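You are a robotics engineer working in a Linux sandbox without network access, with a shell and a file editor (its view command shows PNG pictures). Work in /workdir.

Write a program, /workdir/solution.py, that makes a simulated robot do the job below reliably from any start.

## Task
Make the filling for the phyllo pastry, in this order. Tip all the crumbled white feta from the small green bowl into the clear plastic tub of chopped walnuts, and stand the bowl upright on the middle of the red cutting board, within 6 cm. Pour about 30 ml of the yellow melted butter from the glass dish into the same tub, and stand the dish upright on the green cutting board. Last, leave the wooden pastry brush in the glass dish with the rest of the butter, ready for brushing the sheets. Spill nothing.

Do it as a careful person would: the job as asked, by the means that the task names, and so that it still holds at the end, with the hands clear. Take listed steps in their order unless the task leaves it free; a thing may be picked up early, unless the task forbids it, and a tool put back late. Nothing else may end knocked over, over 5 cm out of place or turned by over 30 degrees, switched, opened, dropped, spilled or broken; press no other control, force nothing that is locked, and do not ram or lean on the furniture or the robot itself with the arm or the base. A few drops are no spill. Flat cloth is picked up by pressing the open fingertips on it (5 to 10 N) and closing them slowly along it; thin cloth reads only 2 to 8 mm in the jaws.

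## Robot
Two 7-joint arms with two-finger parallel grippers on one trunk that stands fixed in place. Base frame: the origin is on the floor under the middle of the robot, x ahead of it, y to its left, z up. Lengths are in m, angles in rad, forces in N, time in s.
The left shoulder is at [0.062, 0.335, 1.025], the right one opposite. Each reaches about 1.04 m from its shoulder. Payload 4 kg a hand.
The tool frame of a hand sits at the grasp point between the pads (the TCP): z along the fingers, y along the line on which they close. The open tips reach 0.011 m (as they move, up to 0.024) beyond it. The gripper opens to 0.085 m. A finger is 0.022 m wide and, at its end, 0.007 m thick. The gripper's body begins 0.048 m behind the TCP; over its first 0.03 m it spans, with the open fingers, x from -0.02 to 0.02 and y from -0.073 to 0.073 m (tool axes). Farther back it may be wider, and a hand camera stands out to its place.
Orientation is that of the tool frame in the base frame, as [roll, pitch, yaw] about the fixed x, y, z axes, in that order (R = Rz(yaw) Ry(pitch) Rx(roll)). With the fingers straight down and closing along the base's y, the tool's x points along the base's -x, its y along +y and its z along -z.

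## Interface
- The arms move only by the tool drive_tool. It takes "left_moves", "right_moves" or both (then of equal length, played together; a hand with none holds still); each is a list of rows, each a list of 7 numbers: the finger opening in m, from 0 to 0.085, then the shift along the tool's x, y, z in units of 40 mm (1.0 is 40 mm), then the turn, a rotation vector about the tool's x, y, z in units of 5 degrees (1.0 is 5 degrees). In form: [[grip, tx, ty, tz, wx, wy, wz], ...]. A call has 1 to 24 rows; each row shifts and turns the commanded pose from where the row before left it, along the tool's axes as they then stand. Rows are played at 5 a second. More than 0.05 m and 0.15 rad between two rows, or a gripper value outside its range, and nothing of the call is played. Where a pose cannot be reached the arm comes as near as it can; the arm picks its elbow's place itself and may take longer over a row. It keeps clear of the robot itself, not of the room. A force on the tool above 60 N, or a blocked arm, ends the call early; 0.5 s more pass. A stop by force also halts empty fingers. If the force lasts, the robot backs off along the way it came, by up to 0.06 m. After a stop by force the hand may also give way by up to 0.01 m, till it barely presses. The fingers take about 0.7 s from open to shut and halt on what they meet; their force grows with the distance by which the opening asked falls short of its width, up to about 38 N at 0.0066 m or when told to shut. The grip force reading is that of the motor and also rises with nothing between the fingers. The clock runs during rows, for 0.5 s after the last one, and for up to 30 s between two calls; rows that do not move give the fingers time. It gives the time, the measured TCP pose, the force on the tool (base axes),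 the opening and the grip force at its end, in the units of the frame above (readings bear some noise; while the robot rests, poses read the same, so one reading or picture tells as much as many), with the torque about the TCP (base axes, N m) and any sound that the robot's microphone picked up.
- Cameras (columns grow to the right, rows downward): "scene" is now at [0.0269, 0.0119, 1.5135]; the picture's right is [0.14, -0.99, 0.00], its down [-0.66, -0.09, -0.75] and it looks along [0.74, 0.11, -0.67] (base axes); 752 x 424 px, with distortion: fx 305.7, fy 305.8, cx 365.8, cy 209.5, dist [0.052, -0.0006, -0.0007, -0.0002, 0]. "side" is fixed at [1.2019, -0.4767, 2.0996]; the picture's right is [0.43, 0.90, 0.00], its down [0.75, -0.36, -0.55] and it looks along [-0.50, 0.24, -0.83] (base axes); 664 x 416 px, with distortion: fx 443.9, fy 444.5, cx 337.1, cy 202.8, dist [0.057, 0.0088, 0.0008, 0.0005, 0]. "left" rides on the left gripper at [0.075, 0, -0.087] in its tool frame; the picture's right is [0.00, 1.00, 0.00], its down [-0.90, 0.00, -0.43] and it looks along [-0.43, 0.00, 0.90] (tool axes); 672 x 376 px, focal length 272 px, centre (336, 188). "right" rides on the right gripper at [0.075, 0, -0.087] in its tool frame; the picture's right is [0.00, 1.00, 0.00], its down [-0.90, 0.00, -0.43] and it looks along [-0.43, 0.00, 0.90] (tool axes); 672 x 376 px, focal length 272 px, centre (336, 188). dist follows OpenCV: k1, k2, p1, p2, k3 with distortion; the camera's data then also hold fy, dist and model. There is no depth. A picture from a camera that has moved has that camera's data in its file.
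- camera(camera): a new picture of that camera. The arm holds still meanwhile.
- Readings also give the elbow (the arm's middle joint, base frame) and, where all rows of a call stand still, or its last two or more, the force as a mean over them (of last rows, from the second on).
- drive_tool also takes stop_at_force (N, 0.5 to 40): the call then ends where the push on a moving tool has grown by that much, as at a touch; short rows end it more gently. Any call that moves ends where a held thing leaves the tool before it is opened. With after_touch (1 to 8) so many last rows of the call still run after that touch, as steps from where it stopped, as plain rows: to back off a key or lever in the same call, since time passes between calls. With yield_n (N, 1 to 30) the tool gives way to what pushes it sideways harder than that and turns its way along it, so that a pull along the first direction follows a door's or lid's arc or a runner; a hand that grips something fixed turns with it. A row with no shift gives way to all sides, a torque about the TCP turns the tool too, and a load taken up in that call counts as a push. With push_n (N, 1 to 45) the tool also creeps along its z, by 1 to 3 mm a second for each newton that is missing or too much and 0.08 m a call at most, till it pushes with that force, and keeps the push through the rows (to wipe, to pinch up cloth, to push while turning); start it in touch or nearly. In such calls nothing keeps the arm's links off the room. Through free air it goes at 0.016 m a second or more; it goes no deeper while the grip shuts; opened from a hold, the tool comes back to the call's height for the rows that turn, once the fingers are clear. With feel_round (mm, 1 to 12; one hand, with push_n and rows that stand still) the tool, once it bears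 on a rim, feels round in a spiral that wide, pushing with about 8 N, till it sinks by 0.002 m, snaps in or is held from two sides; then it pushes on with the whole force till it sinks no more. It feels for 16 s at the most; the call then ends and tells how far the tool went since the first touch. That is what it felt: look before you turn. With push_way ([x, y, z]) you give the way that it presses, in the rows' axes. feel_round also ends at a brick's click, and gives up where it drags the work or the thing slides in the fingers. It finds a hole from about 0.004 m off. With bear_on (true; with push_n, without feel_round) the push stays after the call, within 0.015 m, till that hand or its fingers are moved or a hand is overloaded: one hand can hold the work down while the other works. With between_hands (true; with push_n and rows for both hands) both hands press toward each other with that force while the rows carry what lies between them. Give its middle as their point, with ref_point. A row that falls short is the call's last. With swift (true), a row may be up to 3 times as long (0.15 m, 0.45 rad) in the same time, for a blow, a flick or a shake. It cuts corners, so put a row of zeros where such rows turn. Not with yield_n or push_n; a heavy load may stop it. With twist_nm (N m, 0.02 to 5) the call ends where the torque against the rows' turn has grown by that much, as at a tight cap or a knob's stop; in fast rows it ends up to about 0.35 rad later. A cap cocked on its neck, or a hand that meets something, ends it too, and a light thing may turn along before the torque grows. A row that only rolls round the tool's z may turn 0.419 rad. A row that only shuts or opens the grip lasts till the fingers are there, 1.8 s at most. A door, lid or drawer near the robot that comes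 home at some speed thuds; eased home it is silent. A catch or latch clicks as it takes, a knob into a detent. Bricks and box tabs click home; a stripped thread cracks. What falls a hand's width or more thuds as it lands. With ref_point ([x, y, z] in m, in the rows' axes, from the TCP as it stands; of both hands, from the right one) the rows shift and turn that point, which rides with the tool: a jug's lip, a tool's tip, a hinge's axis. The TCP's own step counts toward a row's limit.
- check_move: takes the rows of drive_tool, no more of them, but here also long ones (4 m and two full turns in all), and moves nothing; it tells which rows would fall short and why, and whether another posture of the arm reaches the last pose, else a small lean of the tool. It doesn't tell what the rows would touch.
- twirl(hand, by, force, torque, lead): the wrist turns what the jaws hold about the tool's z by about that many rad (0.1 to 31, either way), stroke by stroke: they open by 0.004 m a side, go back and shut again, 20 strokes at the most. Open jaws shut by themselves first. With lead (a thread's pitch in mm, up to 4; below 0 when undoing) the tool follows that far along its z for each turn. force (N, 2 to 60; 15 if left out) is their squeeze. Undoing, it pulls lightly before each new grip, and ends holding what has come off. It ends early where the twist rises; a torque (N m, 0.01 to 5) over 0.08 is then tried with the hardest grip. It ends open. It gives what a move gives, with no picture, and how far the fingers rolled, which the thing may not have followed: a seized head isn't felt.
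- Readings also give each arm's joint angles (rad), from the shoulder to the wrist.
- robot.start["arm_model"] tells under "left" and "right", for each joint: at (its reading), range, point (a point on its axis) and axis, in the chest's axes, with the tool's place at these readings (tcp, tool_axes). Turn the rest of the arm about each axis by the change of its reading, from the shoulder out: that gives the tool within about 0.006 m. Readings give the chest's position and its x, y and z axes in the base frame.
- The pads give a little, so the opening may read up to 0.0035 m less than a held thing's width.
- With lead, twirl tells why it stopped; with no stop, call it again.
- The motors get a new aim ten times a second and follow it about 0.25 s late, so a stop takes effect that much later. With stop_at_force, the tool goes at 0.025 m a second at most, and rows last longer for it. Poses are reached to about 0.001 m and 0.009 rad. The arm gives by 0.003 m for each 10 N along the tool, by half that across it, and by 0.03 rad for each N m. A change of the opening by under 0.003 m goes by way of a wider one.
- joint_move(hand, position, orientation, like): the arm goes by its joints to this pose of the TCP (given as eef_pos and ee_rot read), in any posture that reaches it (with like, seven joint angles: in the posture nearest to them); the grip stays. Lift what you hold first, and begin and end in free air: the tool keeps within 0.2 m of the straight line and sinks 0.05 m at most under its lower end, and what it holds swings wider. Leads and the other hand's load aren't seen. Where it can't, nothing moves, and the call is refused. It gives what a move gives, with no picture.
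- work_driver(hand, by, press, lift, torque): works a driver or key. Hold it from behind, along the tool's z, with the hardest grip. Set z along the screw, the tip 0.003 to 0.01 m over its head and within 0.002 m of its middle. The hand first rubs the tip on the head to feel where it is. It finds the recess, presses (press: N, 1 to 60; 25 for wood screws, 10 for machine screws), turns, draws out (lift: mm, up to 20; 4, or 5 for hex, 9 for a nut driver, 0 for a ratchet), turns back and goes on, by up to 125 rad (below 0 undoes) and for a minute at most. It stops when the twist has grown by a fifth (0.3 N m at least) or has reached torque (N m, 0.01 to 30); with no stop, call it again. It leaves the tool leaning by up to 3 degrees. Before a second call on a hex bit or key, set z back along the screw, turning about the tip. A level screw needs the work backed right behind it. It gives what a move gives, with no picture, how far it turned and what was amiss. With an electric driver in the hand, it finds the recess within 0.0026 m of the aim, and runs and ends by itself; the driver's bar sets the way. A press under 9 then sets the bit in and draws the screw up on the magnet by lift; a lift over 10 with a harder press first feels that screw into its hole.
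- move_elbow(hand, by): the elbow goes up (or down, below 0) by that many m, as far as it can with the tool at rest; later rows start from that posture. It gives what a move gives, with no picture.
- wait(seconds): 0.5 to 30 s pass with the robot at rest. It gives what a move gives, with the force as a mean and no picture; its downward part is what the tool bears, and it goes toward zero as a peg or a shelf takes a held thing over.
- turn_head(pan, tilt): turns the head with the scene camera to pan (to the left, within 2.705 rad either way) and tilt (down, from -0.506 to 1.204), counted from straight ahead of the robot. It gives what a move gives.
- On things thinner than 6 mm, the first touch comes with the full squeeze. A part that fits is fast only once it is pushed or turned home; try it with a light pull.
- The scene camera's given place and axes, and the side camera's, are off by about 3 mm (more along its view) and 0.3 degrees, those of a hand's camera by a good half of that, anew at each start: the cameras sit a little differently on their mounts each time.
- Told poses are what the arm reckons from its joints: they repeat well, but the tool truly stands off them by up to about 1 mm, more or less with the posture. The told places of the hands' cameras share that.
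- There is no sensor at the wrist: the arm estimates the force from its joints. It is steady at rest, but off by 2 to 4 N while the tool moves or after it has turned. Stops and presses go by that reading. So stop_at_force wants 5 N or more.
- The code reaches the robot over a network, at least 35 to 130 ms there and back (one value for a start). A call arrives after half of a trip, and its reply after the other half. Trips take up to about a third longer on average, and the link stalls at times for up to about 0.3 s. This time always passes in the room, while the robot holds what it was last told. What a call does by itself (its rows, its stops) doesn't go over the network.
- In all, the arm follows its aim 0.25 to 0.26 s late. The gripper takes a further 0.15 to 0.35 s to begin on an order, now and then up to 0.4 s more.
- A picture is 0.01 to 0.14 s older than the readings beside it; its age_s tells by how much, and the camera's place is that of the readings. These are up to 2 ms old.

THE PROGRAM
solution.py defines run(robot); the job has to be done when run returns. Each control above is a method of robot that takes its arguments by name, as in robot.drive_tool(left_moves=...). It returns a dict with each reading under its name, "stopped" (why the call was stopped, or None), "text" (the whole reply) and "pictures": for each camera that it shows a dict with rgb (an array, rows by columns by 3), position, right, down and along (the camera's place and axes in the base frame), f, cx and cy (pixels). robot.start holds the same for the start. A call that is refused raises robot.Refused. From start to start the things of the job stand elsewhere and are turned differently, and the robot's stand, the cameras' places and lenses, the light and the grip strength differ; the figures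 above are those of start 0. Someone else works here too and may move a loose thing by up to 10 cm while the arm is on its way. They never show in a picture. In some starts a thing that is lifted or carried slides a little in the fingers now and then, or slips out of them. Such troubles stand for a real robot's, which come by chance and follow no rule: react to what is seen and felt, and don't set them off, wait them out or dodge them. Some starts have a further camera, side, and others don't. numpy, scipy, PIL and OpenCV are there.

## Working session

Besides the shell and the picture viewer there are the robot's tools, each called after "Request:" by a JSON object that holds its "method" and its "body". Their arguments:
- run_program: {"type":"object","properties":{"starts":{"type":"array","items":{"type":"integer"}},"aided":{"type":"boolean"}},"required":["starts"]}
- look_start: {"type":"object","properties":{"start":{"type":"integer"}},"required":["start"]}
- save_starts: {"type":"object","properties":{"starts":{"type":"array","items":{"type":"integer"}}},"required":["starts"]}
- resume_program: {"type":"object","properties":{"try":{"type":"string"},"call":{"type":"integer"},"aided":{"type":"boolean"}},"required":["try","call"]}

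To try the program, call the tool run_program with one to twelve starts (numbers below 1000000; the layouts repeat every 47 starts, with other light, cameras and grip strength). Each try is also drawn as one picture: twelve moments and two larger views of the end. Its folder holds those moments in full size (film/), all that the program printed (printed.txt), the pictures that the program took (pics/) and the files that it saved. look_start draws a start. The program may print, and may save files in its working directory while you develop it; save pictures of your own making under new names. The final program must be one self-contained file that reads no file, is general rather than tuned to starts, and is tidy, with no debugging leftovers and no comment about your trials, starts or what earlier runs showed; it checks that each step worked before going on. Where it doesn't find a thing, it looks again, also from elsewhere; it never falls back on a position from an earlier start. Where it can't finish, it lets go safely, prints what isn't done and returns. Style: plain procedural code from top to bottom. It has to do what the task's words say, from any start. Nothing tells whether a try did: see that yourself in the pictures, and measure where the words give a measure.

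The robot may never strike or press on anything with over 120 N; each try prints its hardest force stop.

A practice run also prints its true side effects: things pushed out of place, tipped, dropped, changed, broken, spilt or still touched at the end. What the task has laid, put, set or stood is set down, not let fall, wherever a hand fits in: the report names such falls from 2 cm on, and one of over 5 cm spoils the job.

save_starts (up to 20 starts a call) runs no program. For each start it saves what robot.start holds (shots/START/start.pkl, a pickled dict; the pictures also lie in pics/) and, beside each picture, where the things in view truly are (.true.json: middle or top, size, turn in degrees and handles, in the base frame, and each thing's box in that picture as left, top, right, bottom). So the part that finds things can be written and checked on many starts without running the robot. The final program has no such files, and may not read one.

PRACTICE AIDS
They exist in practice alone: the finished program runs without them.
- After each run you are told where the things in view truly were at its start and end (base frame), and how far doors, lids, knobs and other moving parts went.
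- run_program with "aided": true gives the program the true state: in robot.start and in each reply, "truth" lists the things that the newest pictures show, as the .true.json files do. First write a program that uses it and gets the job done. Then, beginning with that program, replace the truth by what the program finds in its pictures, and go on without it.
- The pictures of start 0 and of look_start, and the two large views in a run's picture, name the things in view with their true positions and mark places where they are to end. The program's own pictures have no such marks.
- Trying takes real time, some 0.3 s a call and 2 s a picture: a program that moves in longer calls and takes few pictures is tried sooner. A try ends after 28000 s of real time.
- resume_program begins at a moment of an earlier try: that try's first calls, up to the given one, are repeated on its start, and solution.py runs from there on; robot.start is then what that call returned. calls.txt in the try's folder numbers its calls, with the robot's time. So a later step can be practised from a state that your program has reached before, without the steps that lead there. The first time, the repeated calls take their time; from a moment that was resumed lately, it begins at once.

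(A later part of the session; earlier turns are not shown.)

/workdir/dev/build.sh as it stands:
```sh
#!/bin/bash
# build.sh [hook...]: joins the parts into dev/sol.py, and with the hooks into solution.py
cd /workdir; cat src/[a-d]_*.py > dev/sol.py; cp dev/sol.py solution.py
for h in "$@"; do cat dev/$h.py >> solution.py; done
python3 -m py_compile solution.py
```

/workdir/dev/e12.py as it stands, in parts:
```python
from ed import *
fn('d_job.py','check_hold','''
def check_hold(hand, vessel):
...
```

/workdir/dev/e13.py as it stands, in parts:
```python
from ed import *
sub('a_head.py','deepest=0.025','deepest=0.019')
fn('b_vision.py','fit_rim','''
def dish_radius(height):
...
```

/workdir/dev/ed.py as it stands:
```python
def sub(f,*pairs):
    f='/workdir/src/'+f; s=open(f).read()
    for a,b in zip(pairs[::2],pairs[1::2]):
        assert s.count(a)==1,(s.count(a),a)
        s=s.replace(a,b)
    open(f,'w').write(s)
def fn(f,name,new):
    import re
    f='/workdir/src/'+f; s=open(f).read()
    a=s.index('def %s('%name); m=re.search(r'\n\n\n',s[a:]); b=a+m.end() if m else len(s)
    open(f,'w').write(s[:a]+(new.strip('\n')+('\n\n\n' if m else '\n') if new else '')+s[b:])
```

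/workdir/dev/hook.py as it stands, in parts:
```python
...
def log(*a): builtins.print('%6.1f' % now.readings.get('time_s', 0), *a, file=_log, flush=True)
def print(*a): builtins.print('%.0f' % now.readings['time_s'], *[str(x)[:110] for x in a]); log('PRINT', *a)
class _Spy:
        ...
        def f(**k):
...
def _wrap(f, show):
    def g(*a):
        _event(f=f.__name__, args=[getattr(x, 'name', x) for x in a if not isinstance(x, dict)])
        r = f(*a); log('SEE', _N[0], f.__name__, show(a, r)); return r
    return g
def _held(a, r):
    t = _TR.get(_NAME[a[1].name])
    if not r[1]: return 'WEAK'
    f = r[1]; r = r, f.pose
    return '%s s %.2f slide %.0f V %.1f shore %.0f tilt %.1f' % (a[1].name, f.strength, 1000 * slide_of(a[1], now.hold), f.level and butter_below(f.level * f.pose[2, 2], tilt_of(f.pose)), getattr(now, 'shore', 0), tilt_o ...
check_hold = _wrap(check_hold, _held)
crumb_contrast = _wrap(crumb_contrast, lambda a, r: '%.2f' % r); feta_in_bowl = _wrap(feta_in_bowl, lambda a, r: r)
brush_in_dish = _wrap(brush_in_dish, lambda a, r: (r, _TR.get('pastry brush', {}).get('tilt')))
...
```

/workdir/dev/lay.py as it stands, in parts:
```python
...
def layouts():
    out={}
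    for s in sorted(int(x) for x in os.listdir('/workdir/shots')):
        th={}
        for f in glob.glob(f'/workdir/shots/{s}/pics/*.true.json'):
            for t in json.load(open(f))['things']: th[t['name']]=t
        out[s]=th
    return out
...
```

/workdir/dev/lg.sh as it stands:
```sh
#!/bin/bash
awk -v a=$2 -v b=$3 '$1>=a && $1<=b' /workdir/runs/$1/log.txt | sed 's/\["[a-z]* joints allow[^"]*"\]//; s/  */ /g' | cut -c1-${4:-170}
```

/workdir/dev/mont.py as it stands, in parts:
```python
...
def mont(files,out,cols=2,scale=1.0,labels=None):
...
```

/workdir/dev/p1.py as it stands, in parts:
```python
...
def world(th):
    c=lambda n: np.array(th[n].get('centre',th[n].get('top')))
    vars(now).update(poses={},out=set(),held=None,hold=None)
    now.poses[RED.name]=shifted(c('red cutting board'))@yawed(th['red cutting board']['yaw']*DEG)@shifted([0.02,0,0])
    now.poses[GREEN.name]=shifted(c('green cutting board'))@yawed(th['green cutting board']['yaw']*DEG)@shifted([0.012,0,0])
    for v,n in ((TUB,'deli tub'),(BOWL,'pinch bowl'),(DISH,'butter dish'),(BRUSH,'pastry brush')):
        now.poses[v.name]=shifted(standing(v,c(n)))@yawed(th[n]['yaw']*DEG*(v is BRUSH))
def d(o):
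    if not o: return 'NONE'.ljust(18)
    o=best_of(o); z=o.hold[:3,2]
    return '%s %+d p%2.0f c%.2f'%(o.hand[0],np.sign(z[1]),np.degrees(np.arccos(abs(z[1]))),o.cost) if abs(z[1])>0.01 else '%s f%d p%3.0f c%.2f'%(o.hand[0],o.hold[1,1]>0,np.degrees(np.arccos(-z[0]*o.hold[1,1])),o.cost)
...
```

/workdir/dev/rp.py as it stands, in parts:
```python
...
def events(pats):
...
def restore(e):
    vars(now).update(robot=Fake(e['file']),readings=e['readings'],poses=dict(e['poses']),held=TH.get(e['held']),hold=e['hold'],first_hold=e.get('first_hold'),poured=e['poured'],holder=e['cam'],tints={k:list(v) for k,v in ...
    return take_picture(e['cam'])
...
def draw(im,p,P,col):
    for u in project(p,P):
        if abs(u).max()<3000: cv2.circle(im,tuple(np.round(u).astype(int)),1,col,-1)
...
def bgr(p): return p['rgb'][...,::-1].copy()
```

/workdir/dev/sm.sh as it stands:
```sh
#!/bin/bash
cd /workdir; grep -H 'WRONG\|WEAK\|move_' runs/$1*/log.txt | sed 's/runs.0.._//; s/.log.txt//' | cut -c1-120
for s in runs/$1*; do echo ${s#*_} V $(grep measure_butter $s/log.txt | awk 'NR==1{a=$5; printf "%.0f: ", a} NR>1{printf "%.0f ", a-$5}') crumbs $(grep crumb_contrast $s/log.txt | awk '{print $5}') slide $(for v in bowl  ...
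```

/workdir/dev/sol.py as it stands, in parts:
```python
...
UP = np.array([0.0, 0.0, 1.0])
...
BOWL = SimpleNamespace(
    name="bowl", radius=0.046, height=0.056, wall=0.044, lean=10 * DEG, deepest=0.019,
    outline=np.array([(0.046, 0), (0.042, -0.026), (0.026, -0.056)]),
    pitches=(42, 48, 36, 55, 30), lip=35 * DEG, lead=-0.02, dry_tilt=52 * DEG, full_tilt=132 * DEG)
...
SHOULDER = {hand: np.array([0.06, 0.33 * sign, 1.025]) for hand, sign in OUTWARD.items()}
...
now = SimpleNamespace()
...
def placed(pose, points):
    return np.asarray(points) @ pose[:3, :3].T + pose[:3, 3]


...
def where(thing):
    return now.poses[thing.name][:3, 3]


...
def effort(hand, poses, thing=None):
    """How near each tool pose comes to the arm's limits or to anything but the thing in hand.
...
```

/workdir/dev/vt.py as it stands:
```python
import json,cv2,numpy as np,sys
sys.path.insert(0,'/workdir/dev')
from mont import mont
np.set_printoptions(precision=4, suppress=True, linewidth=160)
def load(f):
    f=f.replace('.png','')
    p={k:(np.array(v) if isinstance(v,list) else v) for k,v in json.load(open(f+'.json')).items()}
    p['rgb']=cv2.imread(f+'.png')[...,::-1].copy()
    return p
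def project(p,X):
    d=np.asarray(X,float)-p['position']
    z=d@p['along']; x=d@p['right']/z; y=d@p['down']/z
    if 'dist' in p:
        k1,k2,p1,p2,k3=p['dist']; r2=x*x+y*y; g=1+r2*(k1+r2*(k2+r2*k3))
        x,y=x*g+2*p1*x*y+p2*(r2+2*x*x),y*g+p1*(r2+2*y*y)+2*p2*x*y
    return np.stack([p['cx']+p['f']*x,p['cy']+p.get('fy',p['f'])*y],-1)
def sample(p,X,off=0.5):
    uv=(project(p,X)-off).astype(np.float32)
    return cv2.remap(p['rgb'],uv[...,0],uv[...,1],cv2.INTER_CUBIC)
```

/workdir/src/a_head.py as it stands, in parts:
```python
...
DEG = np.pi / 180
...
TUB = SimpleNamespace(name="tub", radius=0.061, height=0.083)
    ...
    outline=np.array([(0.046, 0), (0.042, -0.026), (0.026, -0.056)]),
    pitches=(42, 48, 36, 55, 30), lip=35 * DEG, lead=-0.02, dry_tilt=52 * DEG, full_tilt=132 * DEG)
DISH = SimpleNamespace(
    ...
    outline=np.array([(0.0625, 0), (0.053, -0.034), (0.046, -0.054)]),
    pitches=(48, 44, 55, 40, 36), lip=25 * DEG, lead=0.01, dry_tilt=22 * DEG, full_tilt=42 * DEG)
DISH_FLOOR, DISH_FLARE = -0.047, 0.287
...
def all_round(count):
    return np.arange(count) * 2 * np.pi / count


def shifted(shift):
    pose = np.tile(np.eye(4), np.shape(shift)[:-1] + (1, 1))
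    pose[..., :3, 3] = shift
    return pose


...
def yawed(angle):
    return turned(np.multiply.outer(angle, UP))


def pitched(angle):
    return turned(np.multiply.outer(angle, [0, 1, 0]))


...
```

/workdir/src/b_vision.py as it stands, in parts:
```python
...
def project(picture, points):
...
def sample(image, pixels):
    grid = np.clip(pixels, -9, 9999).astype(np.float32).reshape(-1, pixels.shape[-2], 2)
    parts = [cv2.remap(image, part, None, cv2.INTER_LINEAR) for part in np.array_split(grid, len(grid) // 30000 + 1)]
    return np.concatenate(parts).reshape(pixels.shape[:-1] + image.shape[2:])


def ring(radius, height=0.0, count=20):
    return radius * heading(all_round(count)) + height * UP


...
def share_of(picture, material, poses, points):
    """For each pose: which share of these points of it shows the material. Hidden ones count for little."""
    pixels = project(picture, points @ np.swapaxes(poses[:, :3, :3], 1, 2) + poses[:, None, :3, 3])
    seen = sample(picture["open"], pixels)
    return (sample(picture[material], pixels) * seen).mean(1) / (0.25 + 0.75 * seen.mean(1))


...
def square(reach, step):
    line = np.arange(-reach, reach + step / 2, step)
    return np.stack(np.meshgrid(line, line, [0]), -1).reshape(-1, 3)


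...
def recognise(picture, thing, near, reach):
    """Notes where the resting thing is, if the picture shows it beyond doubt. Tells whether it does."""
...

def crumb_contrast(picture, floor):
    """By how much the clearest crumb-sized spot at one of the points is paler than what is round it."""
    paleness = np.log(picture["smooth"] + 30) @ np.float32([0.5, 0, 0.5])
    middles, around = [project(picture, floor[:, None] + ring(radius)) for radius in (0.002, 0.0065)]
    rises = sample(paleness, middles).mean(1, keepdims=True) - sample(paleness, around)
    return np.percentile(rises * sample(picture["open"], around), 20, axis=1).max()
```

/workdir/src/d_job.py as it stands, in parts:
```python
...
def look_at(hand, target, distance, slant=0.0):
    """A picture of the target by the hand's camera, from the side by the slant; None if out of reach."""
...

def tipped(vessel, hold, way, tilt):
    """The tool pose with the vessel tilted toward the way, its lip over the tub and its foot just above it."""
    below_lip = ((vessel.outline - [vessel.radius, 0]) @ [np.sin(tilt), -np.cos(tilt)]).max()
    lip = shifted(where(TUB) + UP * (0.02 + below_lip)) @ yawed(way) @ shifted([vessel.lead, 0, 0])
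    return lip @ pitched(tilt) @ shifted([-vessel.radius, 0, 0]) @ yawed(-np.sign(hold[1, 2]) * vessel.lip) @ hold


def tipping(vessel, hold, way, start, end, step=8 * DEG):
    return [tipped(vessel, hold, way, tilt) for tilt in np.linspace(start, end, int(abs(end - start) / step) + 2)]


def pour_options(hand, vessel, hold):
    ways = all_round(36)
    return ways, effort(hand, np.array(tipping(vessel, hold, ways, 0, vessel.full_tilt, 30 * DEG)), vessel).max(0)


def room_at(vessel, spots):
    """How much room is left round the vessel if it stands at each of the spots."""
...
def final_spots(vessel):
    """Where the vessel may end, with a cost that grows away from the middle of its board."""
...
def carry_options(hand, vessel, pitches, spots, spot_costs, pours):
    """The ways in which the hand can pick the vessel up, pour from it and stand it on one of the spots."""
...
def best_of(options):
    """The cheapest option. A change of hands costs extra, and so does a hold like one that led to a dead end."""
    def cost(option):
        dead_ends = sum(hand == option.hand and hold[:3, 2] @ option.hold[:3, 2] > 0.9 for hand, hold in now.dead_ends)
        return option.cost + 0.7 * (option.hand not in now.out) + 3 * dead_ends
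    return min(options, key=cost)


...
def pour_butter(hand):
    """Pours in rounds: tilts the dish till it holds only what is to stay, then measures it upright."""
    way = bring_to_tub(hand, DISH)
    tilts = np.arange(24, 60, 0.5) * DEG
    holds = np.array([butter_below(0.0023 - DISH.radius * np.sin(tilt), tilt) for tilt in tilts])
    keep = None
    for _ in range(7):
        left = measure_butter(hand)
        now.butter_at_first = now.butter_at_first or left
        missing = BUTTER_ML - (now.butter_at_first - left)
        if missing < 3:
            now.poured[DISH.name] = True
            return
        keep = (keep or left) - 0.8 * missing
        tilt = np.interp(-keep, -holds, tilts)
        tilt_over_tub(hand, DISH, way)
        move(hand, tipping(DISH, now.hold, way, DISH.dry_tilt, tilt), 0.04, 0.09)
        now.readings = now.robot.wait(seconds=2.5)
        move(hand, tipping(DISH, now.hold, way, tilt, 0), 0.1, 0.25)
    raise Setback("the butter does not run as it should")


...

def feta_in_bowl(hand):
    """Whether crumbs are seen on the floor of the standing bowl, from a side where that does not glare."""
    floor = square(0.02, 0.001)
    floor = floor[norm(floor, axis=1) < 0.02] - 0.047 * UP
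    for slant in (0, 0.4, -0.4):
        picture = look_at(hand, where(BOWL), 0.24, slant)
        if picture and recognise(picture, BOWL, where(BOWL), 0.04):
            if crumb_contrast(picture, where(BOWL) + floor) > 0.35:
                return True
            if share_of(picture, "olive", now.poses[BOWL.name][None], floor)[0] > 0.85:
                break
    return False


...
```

```bash
cd /workdir/dev; ./lg.sh 023_start48 101 130 200 | cut -c1-190; cat > r6.py <<'EOF'
from rp import *
ims=[];lab=[]
for e in events(sys.argv[1:]):
    if e['f']=='crumb_contrast':
        p=restore(e); im=bgr(p); u=project(p,where(BOWL)-0.02*UP); fl=e['args'][0]-where(BOWL)
        draw(im,p,where(BOWL)+ring(0.02,-0.047,10),(255,0,255))
        ims.append(cv2.getRectSubPix(im,(170,170),(float(u[0]),float(u[1])))); lab.append('%s %.2f %.2f'%(e['id'].split(':')[0],share_of(p,'olive',now.poses['bowl'][None],fl)[0],crumb_contrast(p,e['args'][0])))
mont(ims,'m1.png',9,1,lab)
EOF
python3 r6.py '023*'
```

```text
 102.2 SEE 14 recognise bowl True [0.826 0.471 0.996] err 0.7
 102.2 SEE 14 recognise dish True [0.718 0.66 0.994] err 1.5
 102.2 drive l [0.7739, 0.5022, 1.0553] [-0.4 0.6 -0.4 1.3 0.6 0.6 -0.8] el 1.37 F 1 w 0.026 0.0 
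 104.6 SEE 15 recognise bowl True [0.827 0.473 0.996] err 1.6
 104.6 drive l [0.799, 0.5081, 1.0015] [-0.4 0.7 -0.3 1.3 0.6 0.5 -0.8] el 1.35 F 1 w 0.026 0.0 
 107.0 drive l [0.7985, 0.5083, 1.0026] [-0.4 0.7 -0.3 1.3 0.6 0.5 -0.8] el 1.35 F 1 w 0.0071 41.1 
 108.3 drive l [0.7983, 0.5073, 1.0223] [-0.4 0.7 -0.3 1.3 0.6 0.5 -0.8] el 1.35 F 3 w 0.0067 40.6 IN bowl [-19. 38. 39.] tilt 5 
 110.3 SEE 16 check_hold bowl s 0.60 slide 5 V 0.0 shore 0 tilt 4.1 true 5 err [ 1.8 -0.1 -2. ]
 110.3 drive l [0.7981, 0.5061, 1.11] [-0.4 0.6 -0.4 1.1 0.5 0.8 -0.7] el 1.37 F 2 w 0.0 30.7 IN bowl [-78. -25. 118.] tilt 0 stopped in row 12 (left hand): the held thing left the tool; the
 113.7 PRINT Setback: the bowl slipped out of the fingers
 113.7 drive l [0.7981, 0.5061, 1.1099] [-0.4 0.6 -0.4 1.1 0.5 0.8 -0.7] el 1.37 F 2 w 0.0399 0.1 
 115.0 drive l [0.4674, 0.2814, 1.0784] [-0.7 -0.2 -0.6 2.1 -0.3 0.6 0.3] el 1.44 F 1 w 0.0399 0.0 
 118.4 SEE 17 recognise brush True [0.518 0.275 0.957] err 0.6
 118.4 drive l [0.2995, 0.4536, 1.154] [-0.9 -0.4 -0.2 1.9 -0.2 1.2 0.3] el 1.41 F 1 w 0.0399 0.0 
 121.5 SEE 18 recognise tub True [0.326 0.468 1.023] err 1.0
 121.5 drive l [0.7765, 0.465, 1.1164] [-0.4 0.6 -0.5 1. 0.4 1. -0.2] el 1.36 F 2 w 0.0399 0.0 
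 125.2 SEE 19 recognise bowl True [0.815 0.516 0.996] err 0.8
 125.2 SEE 19 recognise dish True [0.719 0.659 0.994] err 1.2
 125.2 drive l [0.7556, 0.5016, 1.0559] [ 0.1 0.8 0.1 1. 0.7 1.1 -1.6] el 1.33 F 1 w 0.026 0.1 
 128.6 SEE 20 recognise bowl True [0.816 0.515 0.996] err 1.2
 128.6 drive l [0.7719, 0.5196, 1.0017] [ 0.1 0.8 0.1 1. 0.7 1.1 -1.6] el 1.30 F 2 w 0.026 0.1 
```

View /workdir/dev/m1.png

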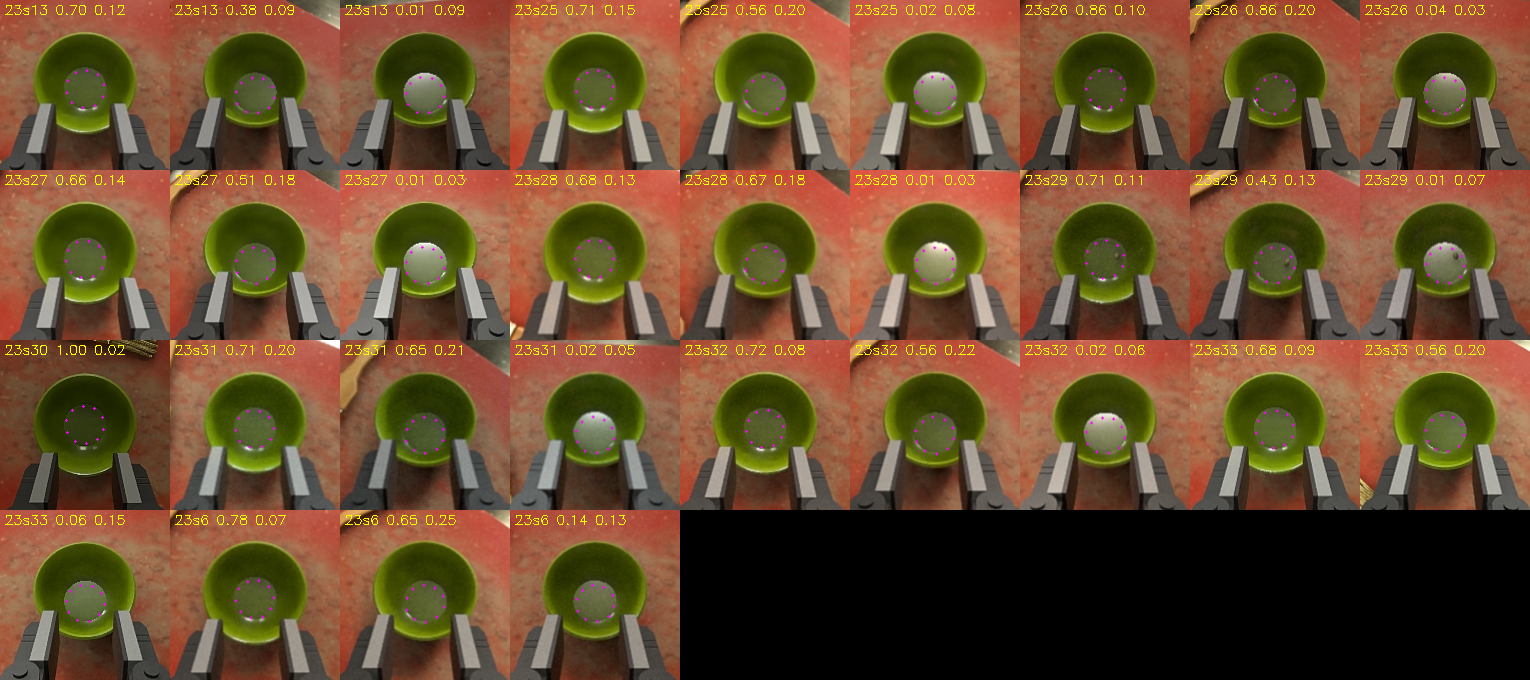

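```bash
cd /workdir/dev; cat > /tmp/e.py <<'EOF'
import sys; sys.path.insert(0,'/workdir/dev')
from ed import *
fn('b_vision.py','crumb_contrast','''
def crumb_contrast(picture, floor):
    """By how much the clearest crumb-sized spot at one of the points is paler or darker than what is round it."""
    paleness = np.log(picture["smooth"] + 30) @ np.float32([0.5, 0, 0.5])
    middles, around = [project(picture, floor[:, None] + ring(radius)) for radius in (0.002, 0.0065)]
    rises = sample(paleness, middles).mean(1, keepdims=True) - sample(paleness, around)
    return np.percentile([rises, -rises] * sample(picture["open"], around), 20, axis=2).max()
''')
sub('a_head.py','lip=35 * DEG','lips=(35, 50, 20, 65)','lip=25 * DEG','lips=(25,)')
fn('d_job.py','tipped','''
def tipped(vessel, hold, way, tilt):
    """The tool pose with the vessel tilted, its lip over the tub and its foot just above it.

    The way tells the bearing in which it is tilted, and which place on its rim is the lip.
    """
    toward, round_rim = way.T
    below_lip = ((vessel.outline - [vessel.radius, 0]) @ [np.sin(tilt), -np.cos(tilt)]).max()
    lip = shifted(where(TUB) + UP * (0.02 + below_lip)) @ yawed(toward) @ shifted([vessel.lead, 0, 0])
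    return lip @ pitched(tilt) @ shifted([-vessel.radius, 0, 0]) @ yawed(-np.sign(hold[1, 2]) * round_rim) @ hold
''')
fn('d_job.py','pour_options','''
def pour_options(hand, vessel, hold):
    ways = np.array(list(product(all_round(48), np.radians(vessel.lips))))
    poses = np.array(tipping(vessel, hold, ways, 0, vessel.full_tilt, 30 * DEG))
    return ways, effort(hand, poses, vessel).max(0) + 0.4 * abs(ways[:, 1] - ways[0, 1])
''')
sub('d_job.py','(keep or left) - 0.8 * missing','(keep or left) - 0.7 * missing')
EOF
python3 /tmp/e.py; ./build.sh hook; cat > r9.py <<'EOF'
from rp import *
last=None
def cc(picture,floor,r0=0.002,f=np.mean):
    paleness = np.log(picture["smooth"] + 30) @ np.float32([0.5, 0, 0.5])
    middles, around = [project(picture, floor[:, None] + ring(radius)) for radius in (r0, 0.0065)]
    rises = f(sample(paleness, middles),1, keepdims=True) - sample(paleness, around)
    return (100*np.percentile([rises, -rises] * sample(picture["open"], around), 20, axis=2).max(1)).round().astype(int)
for e in events(sys.argv[1:]):
    if e['f']=='crumb_contrast':
        p=restore(e); print(('\n'+e['run']) if e['run']!=last else '',cc(p,e['args'][0]),cc(p,e['args'][0],0.002,np.median),end=' |'); last=e['run']
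EOF
python3 r9.py '023*'; echo; for s in ../runs/023*; do echo ${s#*_} $(grep 'IN bowl' $s/log.txt | grep -o ' w [0-9.]*' | awk '{printf "%.1f ", $2*1000}' | cut -c1-60); done
```

```text
023_start13 [12  2] [2 2] | [9 2] [12  2] | [ 9 -3] [ 2 -3] |
023_start25 [15  2] [2 2] | [20  2] [24  2] | [8 0] [10  0] |
023_start26 [10  3] [2 3] | [20  4] [5 3] | [ 3 -4] [ 0 -4] |
023_start27 [14  3] [1 2] | [18  3] [19  3] | [3 0] [1 0] |
023_start28 [13  1] [2 1] | [18  2] [15  3] | [ 3 -4] [ 3 -4] |
023_start29 [11  7] [12  7] | [13 16] [17 17] | [ 7 27] [ 7 27] |
023_start30 [2 4] [1 4] |
023_start31 [20  2] [8 2] | [21  3] [24  4] | [ 5 -4] [ 6 -3] |
023_start32 [8 4] [2 4] | [22  2] [30  2] | [6 0] [ 6 -1] |
023_start33 [9 4] [2 4] | [20  4] [25  4] | [15  3] [7 3] |
023_start6 [7 3] [2 5] | [25  3] [26  3] | [13  4] [5 4] |
start13 5.5 5.5 5.5 5.5 5.5 5.5 5.5 5.5 5.5 5.5 5.5 25.9
start25 8.0 8.0 8.0 8.0 7.7 7.7 7.7 7.7 7.7 7.7 7.7 25.9
start26 7.6 7.6 7.6 7.6 7.6 7.6 7.6 7.6 7.6 7.6 7.6 25.6
start27 7.5 0.0 7.5 7.5 7.5 7.5 7.5 7.5 7.5 7.3 7.3 7.3 7.3 26.0
start28 7.6 7.6 7.6 7.6 7.6 7.6 7.6 7.6 7.6 7.6 7.6 26.3
start29 7.9 7.9 7.9 7.9 7.9 7.9 7.9 7.9 7.9 7.9 7.9 26.0
start30 7.7 7.7 7.7 7.7 7.7 7.7 7.7 7.7 7.7 7.7 7.7 26.4
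start31 7.7 7.7 7.7 7.7 7.7 7.7 7.7 7.7 7.7 7.7 7.7 26.4
start32 7.6 7.6 7.6 7.6 7.6 7.6 7.6 7.6 7.6 7.6 7.6 25.5
start33 7.7 7.7 7.7 7.7 7.7 7.7 7.7 7.2 7.2 7.2 7.2 26.4
start48 7.1 7.1 7.1 7.1 7.1 7.1 6.7 6.7 6.7 26.0 6.7 0.0 7.1 7.1 7.1
start6 7.2 7.2 7.2 7.2 7.2 7.2 7.2 7.2 7.2 7.2 7.2 26.2
```

```bash
cd /workdir/dev; cat > /tmp/e.py <<'EOF'
import sys; sys.path.insert(0,'/workdir/dev')
from ed import *
fn('b_vision.py','crumb_contrast','''
def crumb_in(picture, bowl):
    """Whether a crumb-sized spot on the bowl's floor is darker than what is round it, or paler than a glint."""
    floor = square(0.02, 0.001)
    floor = placed(bowl, floor[norm(floor, axis=1) < 0.02] - 0.047 * UP)
    paleness = np.log(picture["smooth"] + 30) @ np.float32([0.5, 0, 0.5])
    middles, around = [project(picture, floor[:, None] + ring(radius)) for radius in (0.002, 0.0065)]
    rises = sample(paleness, middles).mean(1, keepdims=True) - sample(paleness, around)
    paler, darker = np.percentile([rises, -rises] * sample(picture["open"], around), 20, axis=2).max(1)
    return paler > 0.4 or darker > 0.1
''')
fn('d_job.py','feta_in_bowl','''
def feta_in_bowl(hand):
    """Whether a crumb is seen in the standing bowl, from one of two sides."""
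    for slant in (0.4, -0.4):
        picture = look_at(hand, where(BOWL), 0.24, slant)
        if picture and recognise(picture, BOWL, where(BOWL), 0.04) and crumb_in(picture, now.poses[BOWL.name]):
            return True
    return False
''')
s=open('hook.py').read().replace("crumb_contrast = _wrap(crumb_contrast, lambda a, r: '%.2f' % r)","crumb_in = _wrap(crumb_in, lambda a, r: r)").replace(" shore %.0f","").replace(" getattr(now, 'shore', 0),",""); open('hook.py','w').write(s)
EOF
python3 /tmp/e.py; sed -i 's/crumb_contrast/crumb_in/' sm.sh; ./build.sh hook; cat > p4.py <<'EOF'
from p1 import *
for s,th in layouts().items():
  if s<47:
    world(th); now.dead_ends=[]; del now.poses['brush']; t=time.time()
    o=[x for h in SHOULDER for x in carry_options(h,BOWL,BOWL.pitches,*final_spots(BOWL),True)]
    if o: b=best_of(o); w,c=pour_options(b.hand,BOWL,b.hold); print(s,d(o),'lip %.0f n%d'%(w[c.argmin(),1]/DEG,np.isfinite(c).sum()),end=' | ')
    else: print(s,'none',end=' | ')
print(time.time()-t)
EOF
python3 p4.py
```

```text
0 r -1 p42 c0.14 lip 35 n15 | 1 l +1 p42 c0.76 lip 50 n9 | 2 r -1 p42 c0.22 lip 35 n12 | 3 r +1 p42 c0.15 lip 35 n16 | 4 r -1 p42 c0.17 lip 35 n23 | 5 r +1 p36 c0.96 lip 20 n3 | 6 r -1 p42 c0.17 lip 35 n23 | 7 r +1 p42 c0.15 lip 35 n22 | 8 r -1 p42 c0.14 lip 35 n17 | 9 r -1 p42 c0.17 lip 35 n21 | 10 l +1 p42 c0.81 lip 50 n14 | 11 r +1 p42 c0.18 lip 35 n19 | 12 r -1 p42 c0.14 lip 35 n17 | 13 r +1 p42 c0.14 lip 35 n23 | 14 r +1 p42 c0.17 lip 35 n19 | 15 r +1 p42 c0.53 lip 50 n23 | 16 r +1 p42 c0.20 lip 35 n11 | 17 r +1 p42 c0.36 lip 20 n4 | 18 r -1 p42 c0.17 lip 35 n23 | 19 l +1 p42 c0.16 lip 35 n25 | 20 r -1 p42 c0.15 lip 35 n24 | 21 r +1 p42 c0.14 lip 35 n24 | 22 r +1 p42 c0.60 lip 20 n2 | 23 r +1 p42 c0.17 lip 35 n19 | 24 r -1 p42 c0.14 lip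 35 n15 | 25 r -1 p42 c0.14 lip 35 n15 | 26 r +1 p42 c0.18 lip 35 n20 | 27 r -1 p42 c0.14 lip 35 n15 | 28 r +1 p42 c0.17 lip 35 n18 | 29 r +1 p42 c0.14 lip 35 n17 | 30 r +1 p42 c0.49 lip 35 n20 | 31 r -1 p42 c0.17 lip 35 n12 | 32 r +1 p42 c0.17 lip 35 n23 | 33 r +1 p42 c0.16 lip 35 n23 | 34 r -1 p42 c0.31 lip 35 n7 | 0.13085722923278809
```

```bash
cd /workdir/dev; python3 -c "
from ed import *
sub('a_head.py','lips=(35, 50, 20, 65)','lips=(35, 45, 55, 65)')
sub('d_job.py','cost += pour_options(hand, vessel, hold)[1].min() if pours','cost += np.sort(pour_options(hand, vessel, hold)[1])[:3].mean() if pours')"; ./build.sh hook; python3 p4.py
```

```text
0 r -1 p42 c0.25 lip 35 n9 | 1 l +1 p42 c0.80 lip 55 n12 | 2 r -1 p42 c0.31 lip 35 n6 | 3 r +1 p42 c0.26 lip 35 n11 | 4 r +1 p42 c0.22 lip 35 n19 | 5 l -1 p30 c1.74 lip 45 n27 | 6 r +1 p42 c0.22 lip 35 n19 | 7 r +1 p42 c0.22 lip 35 n17 | 8 r -1 p42 c0.25 lip 35 n11 | 9 r +1 p42 c0.22 lip 35 n16 | 10 l -1 p42 c0.82 lip 45 n20 | 11 r +1 p42 c0.22 lip 35 n12 | 12 r -1 p42 c0.23 lip 35 n9 | 13 r -1 p42 c0.22 lip 35 n18 | 14 r -1 p42 c0.25 lip 35 n12 | 15 r +1 p42 c0.56 lip 45 n24 | 16 r +1 p42 c0.40 lip 35 n4 | 17 r +1 p30 c1.58 lip 35 n3 | 18 r +1 p42 c0.22 lip 35 n19 | 19 r +1 p42 c0.22 lip 35 n16 | 20 r +1 p42 c0.22 lip 35 n19 | 21 r +1 p42 c0.22 lip 35 n20 | 22 l +1 p42 c0.85 lip 45 n21 | 23 r +1 p42 c0.26 lip 35 n12 | 24 r -1 p42 c0.25 lip 35 n9 | 25 r -1 p42 c0.25 lip 35 n9 | 26 r +1 p42 c0.22 lip 35 n13 | 27 r -1 p42 c0.25 lip 35 n9 | 28 r +1 p42 c0.24 lip 35 n12 | 29 r -1 p42 c0.24 lip 35 n9 | 30 r +1 p42 c0.51 lip 45 n23 | 31 r -1 p42 c0.31 lip 35 n6 | 32 r -1 p42 c0.22 lip 35 n18 | 33 r -1 p42 c0.22 lip 35 n20 | 34 r -1 p36 c1.02 lip 35 n4 | 0.13663268089294434
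```

```bash
cd /workdir/dev; python3 -c "
from ed import *
sub('a_head.py','lips=(35, 45, 55, 65)','lips=(35, 25, 45, 55, 65)')"; ./build.sh hook; python3 p4.py | tr '|' '\n' | grep -v 'lip 35 n[12][0-9]'
```

```text
 1 l +1 p42 c0.80 lip 55 n12 
 2 r -1 p42 c0.23 lip 25 n12 
 5 l -1 p30 c1.74 lip 45 n30 
 10 l -1 p42 c0.82 lip 45 n23 
 15 r +1 p42 c0.56 lip 45 n29 
 16 r +1 p42 c0.23 lip 35 n9 
 17 r +1 p42 c0.59 lip 25 n4 
 21 r +1 p42 c0.22 lip 35 n30 
 22 l +1 p42 c0.85 lip 45 n25 
 30 r +1 p42 c0.51 lip 45 n28 
 34 r -1 p42 c0.29 lip 25 n6 
 0.15498805046081543
```

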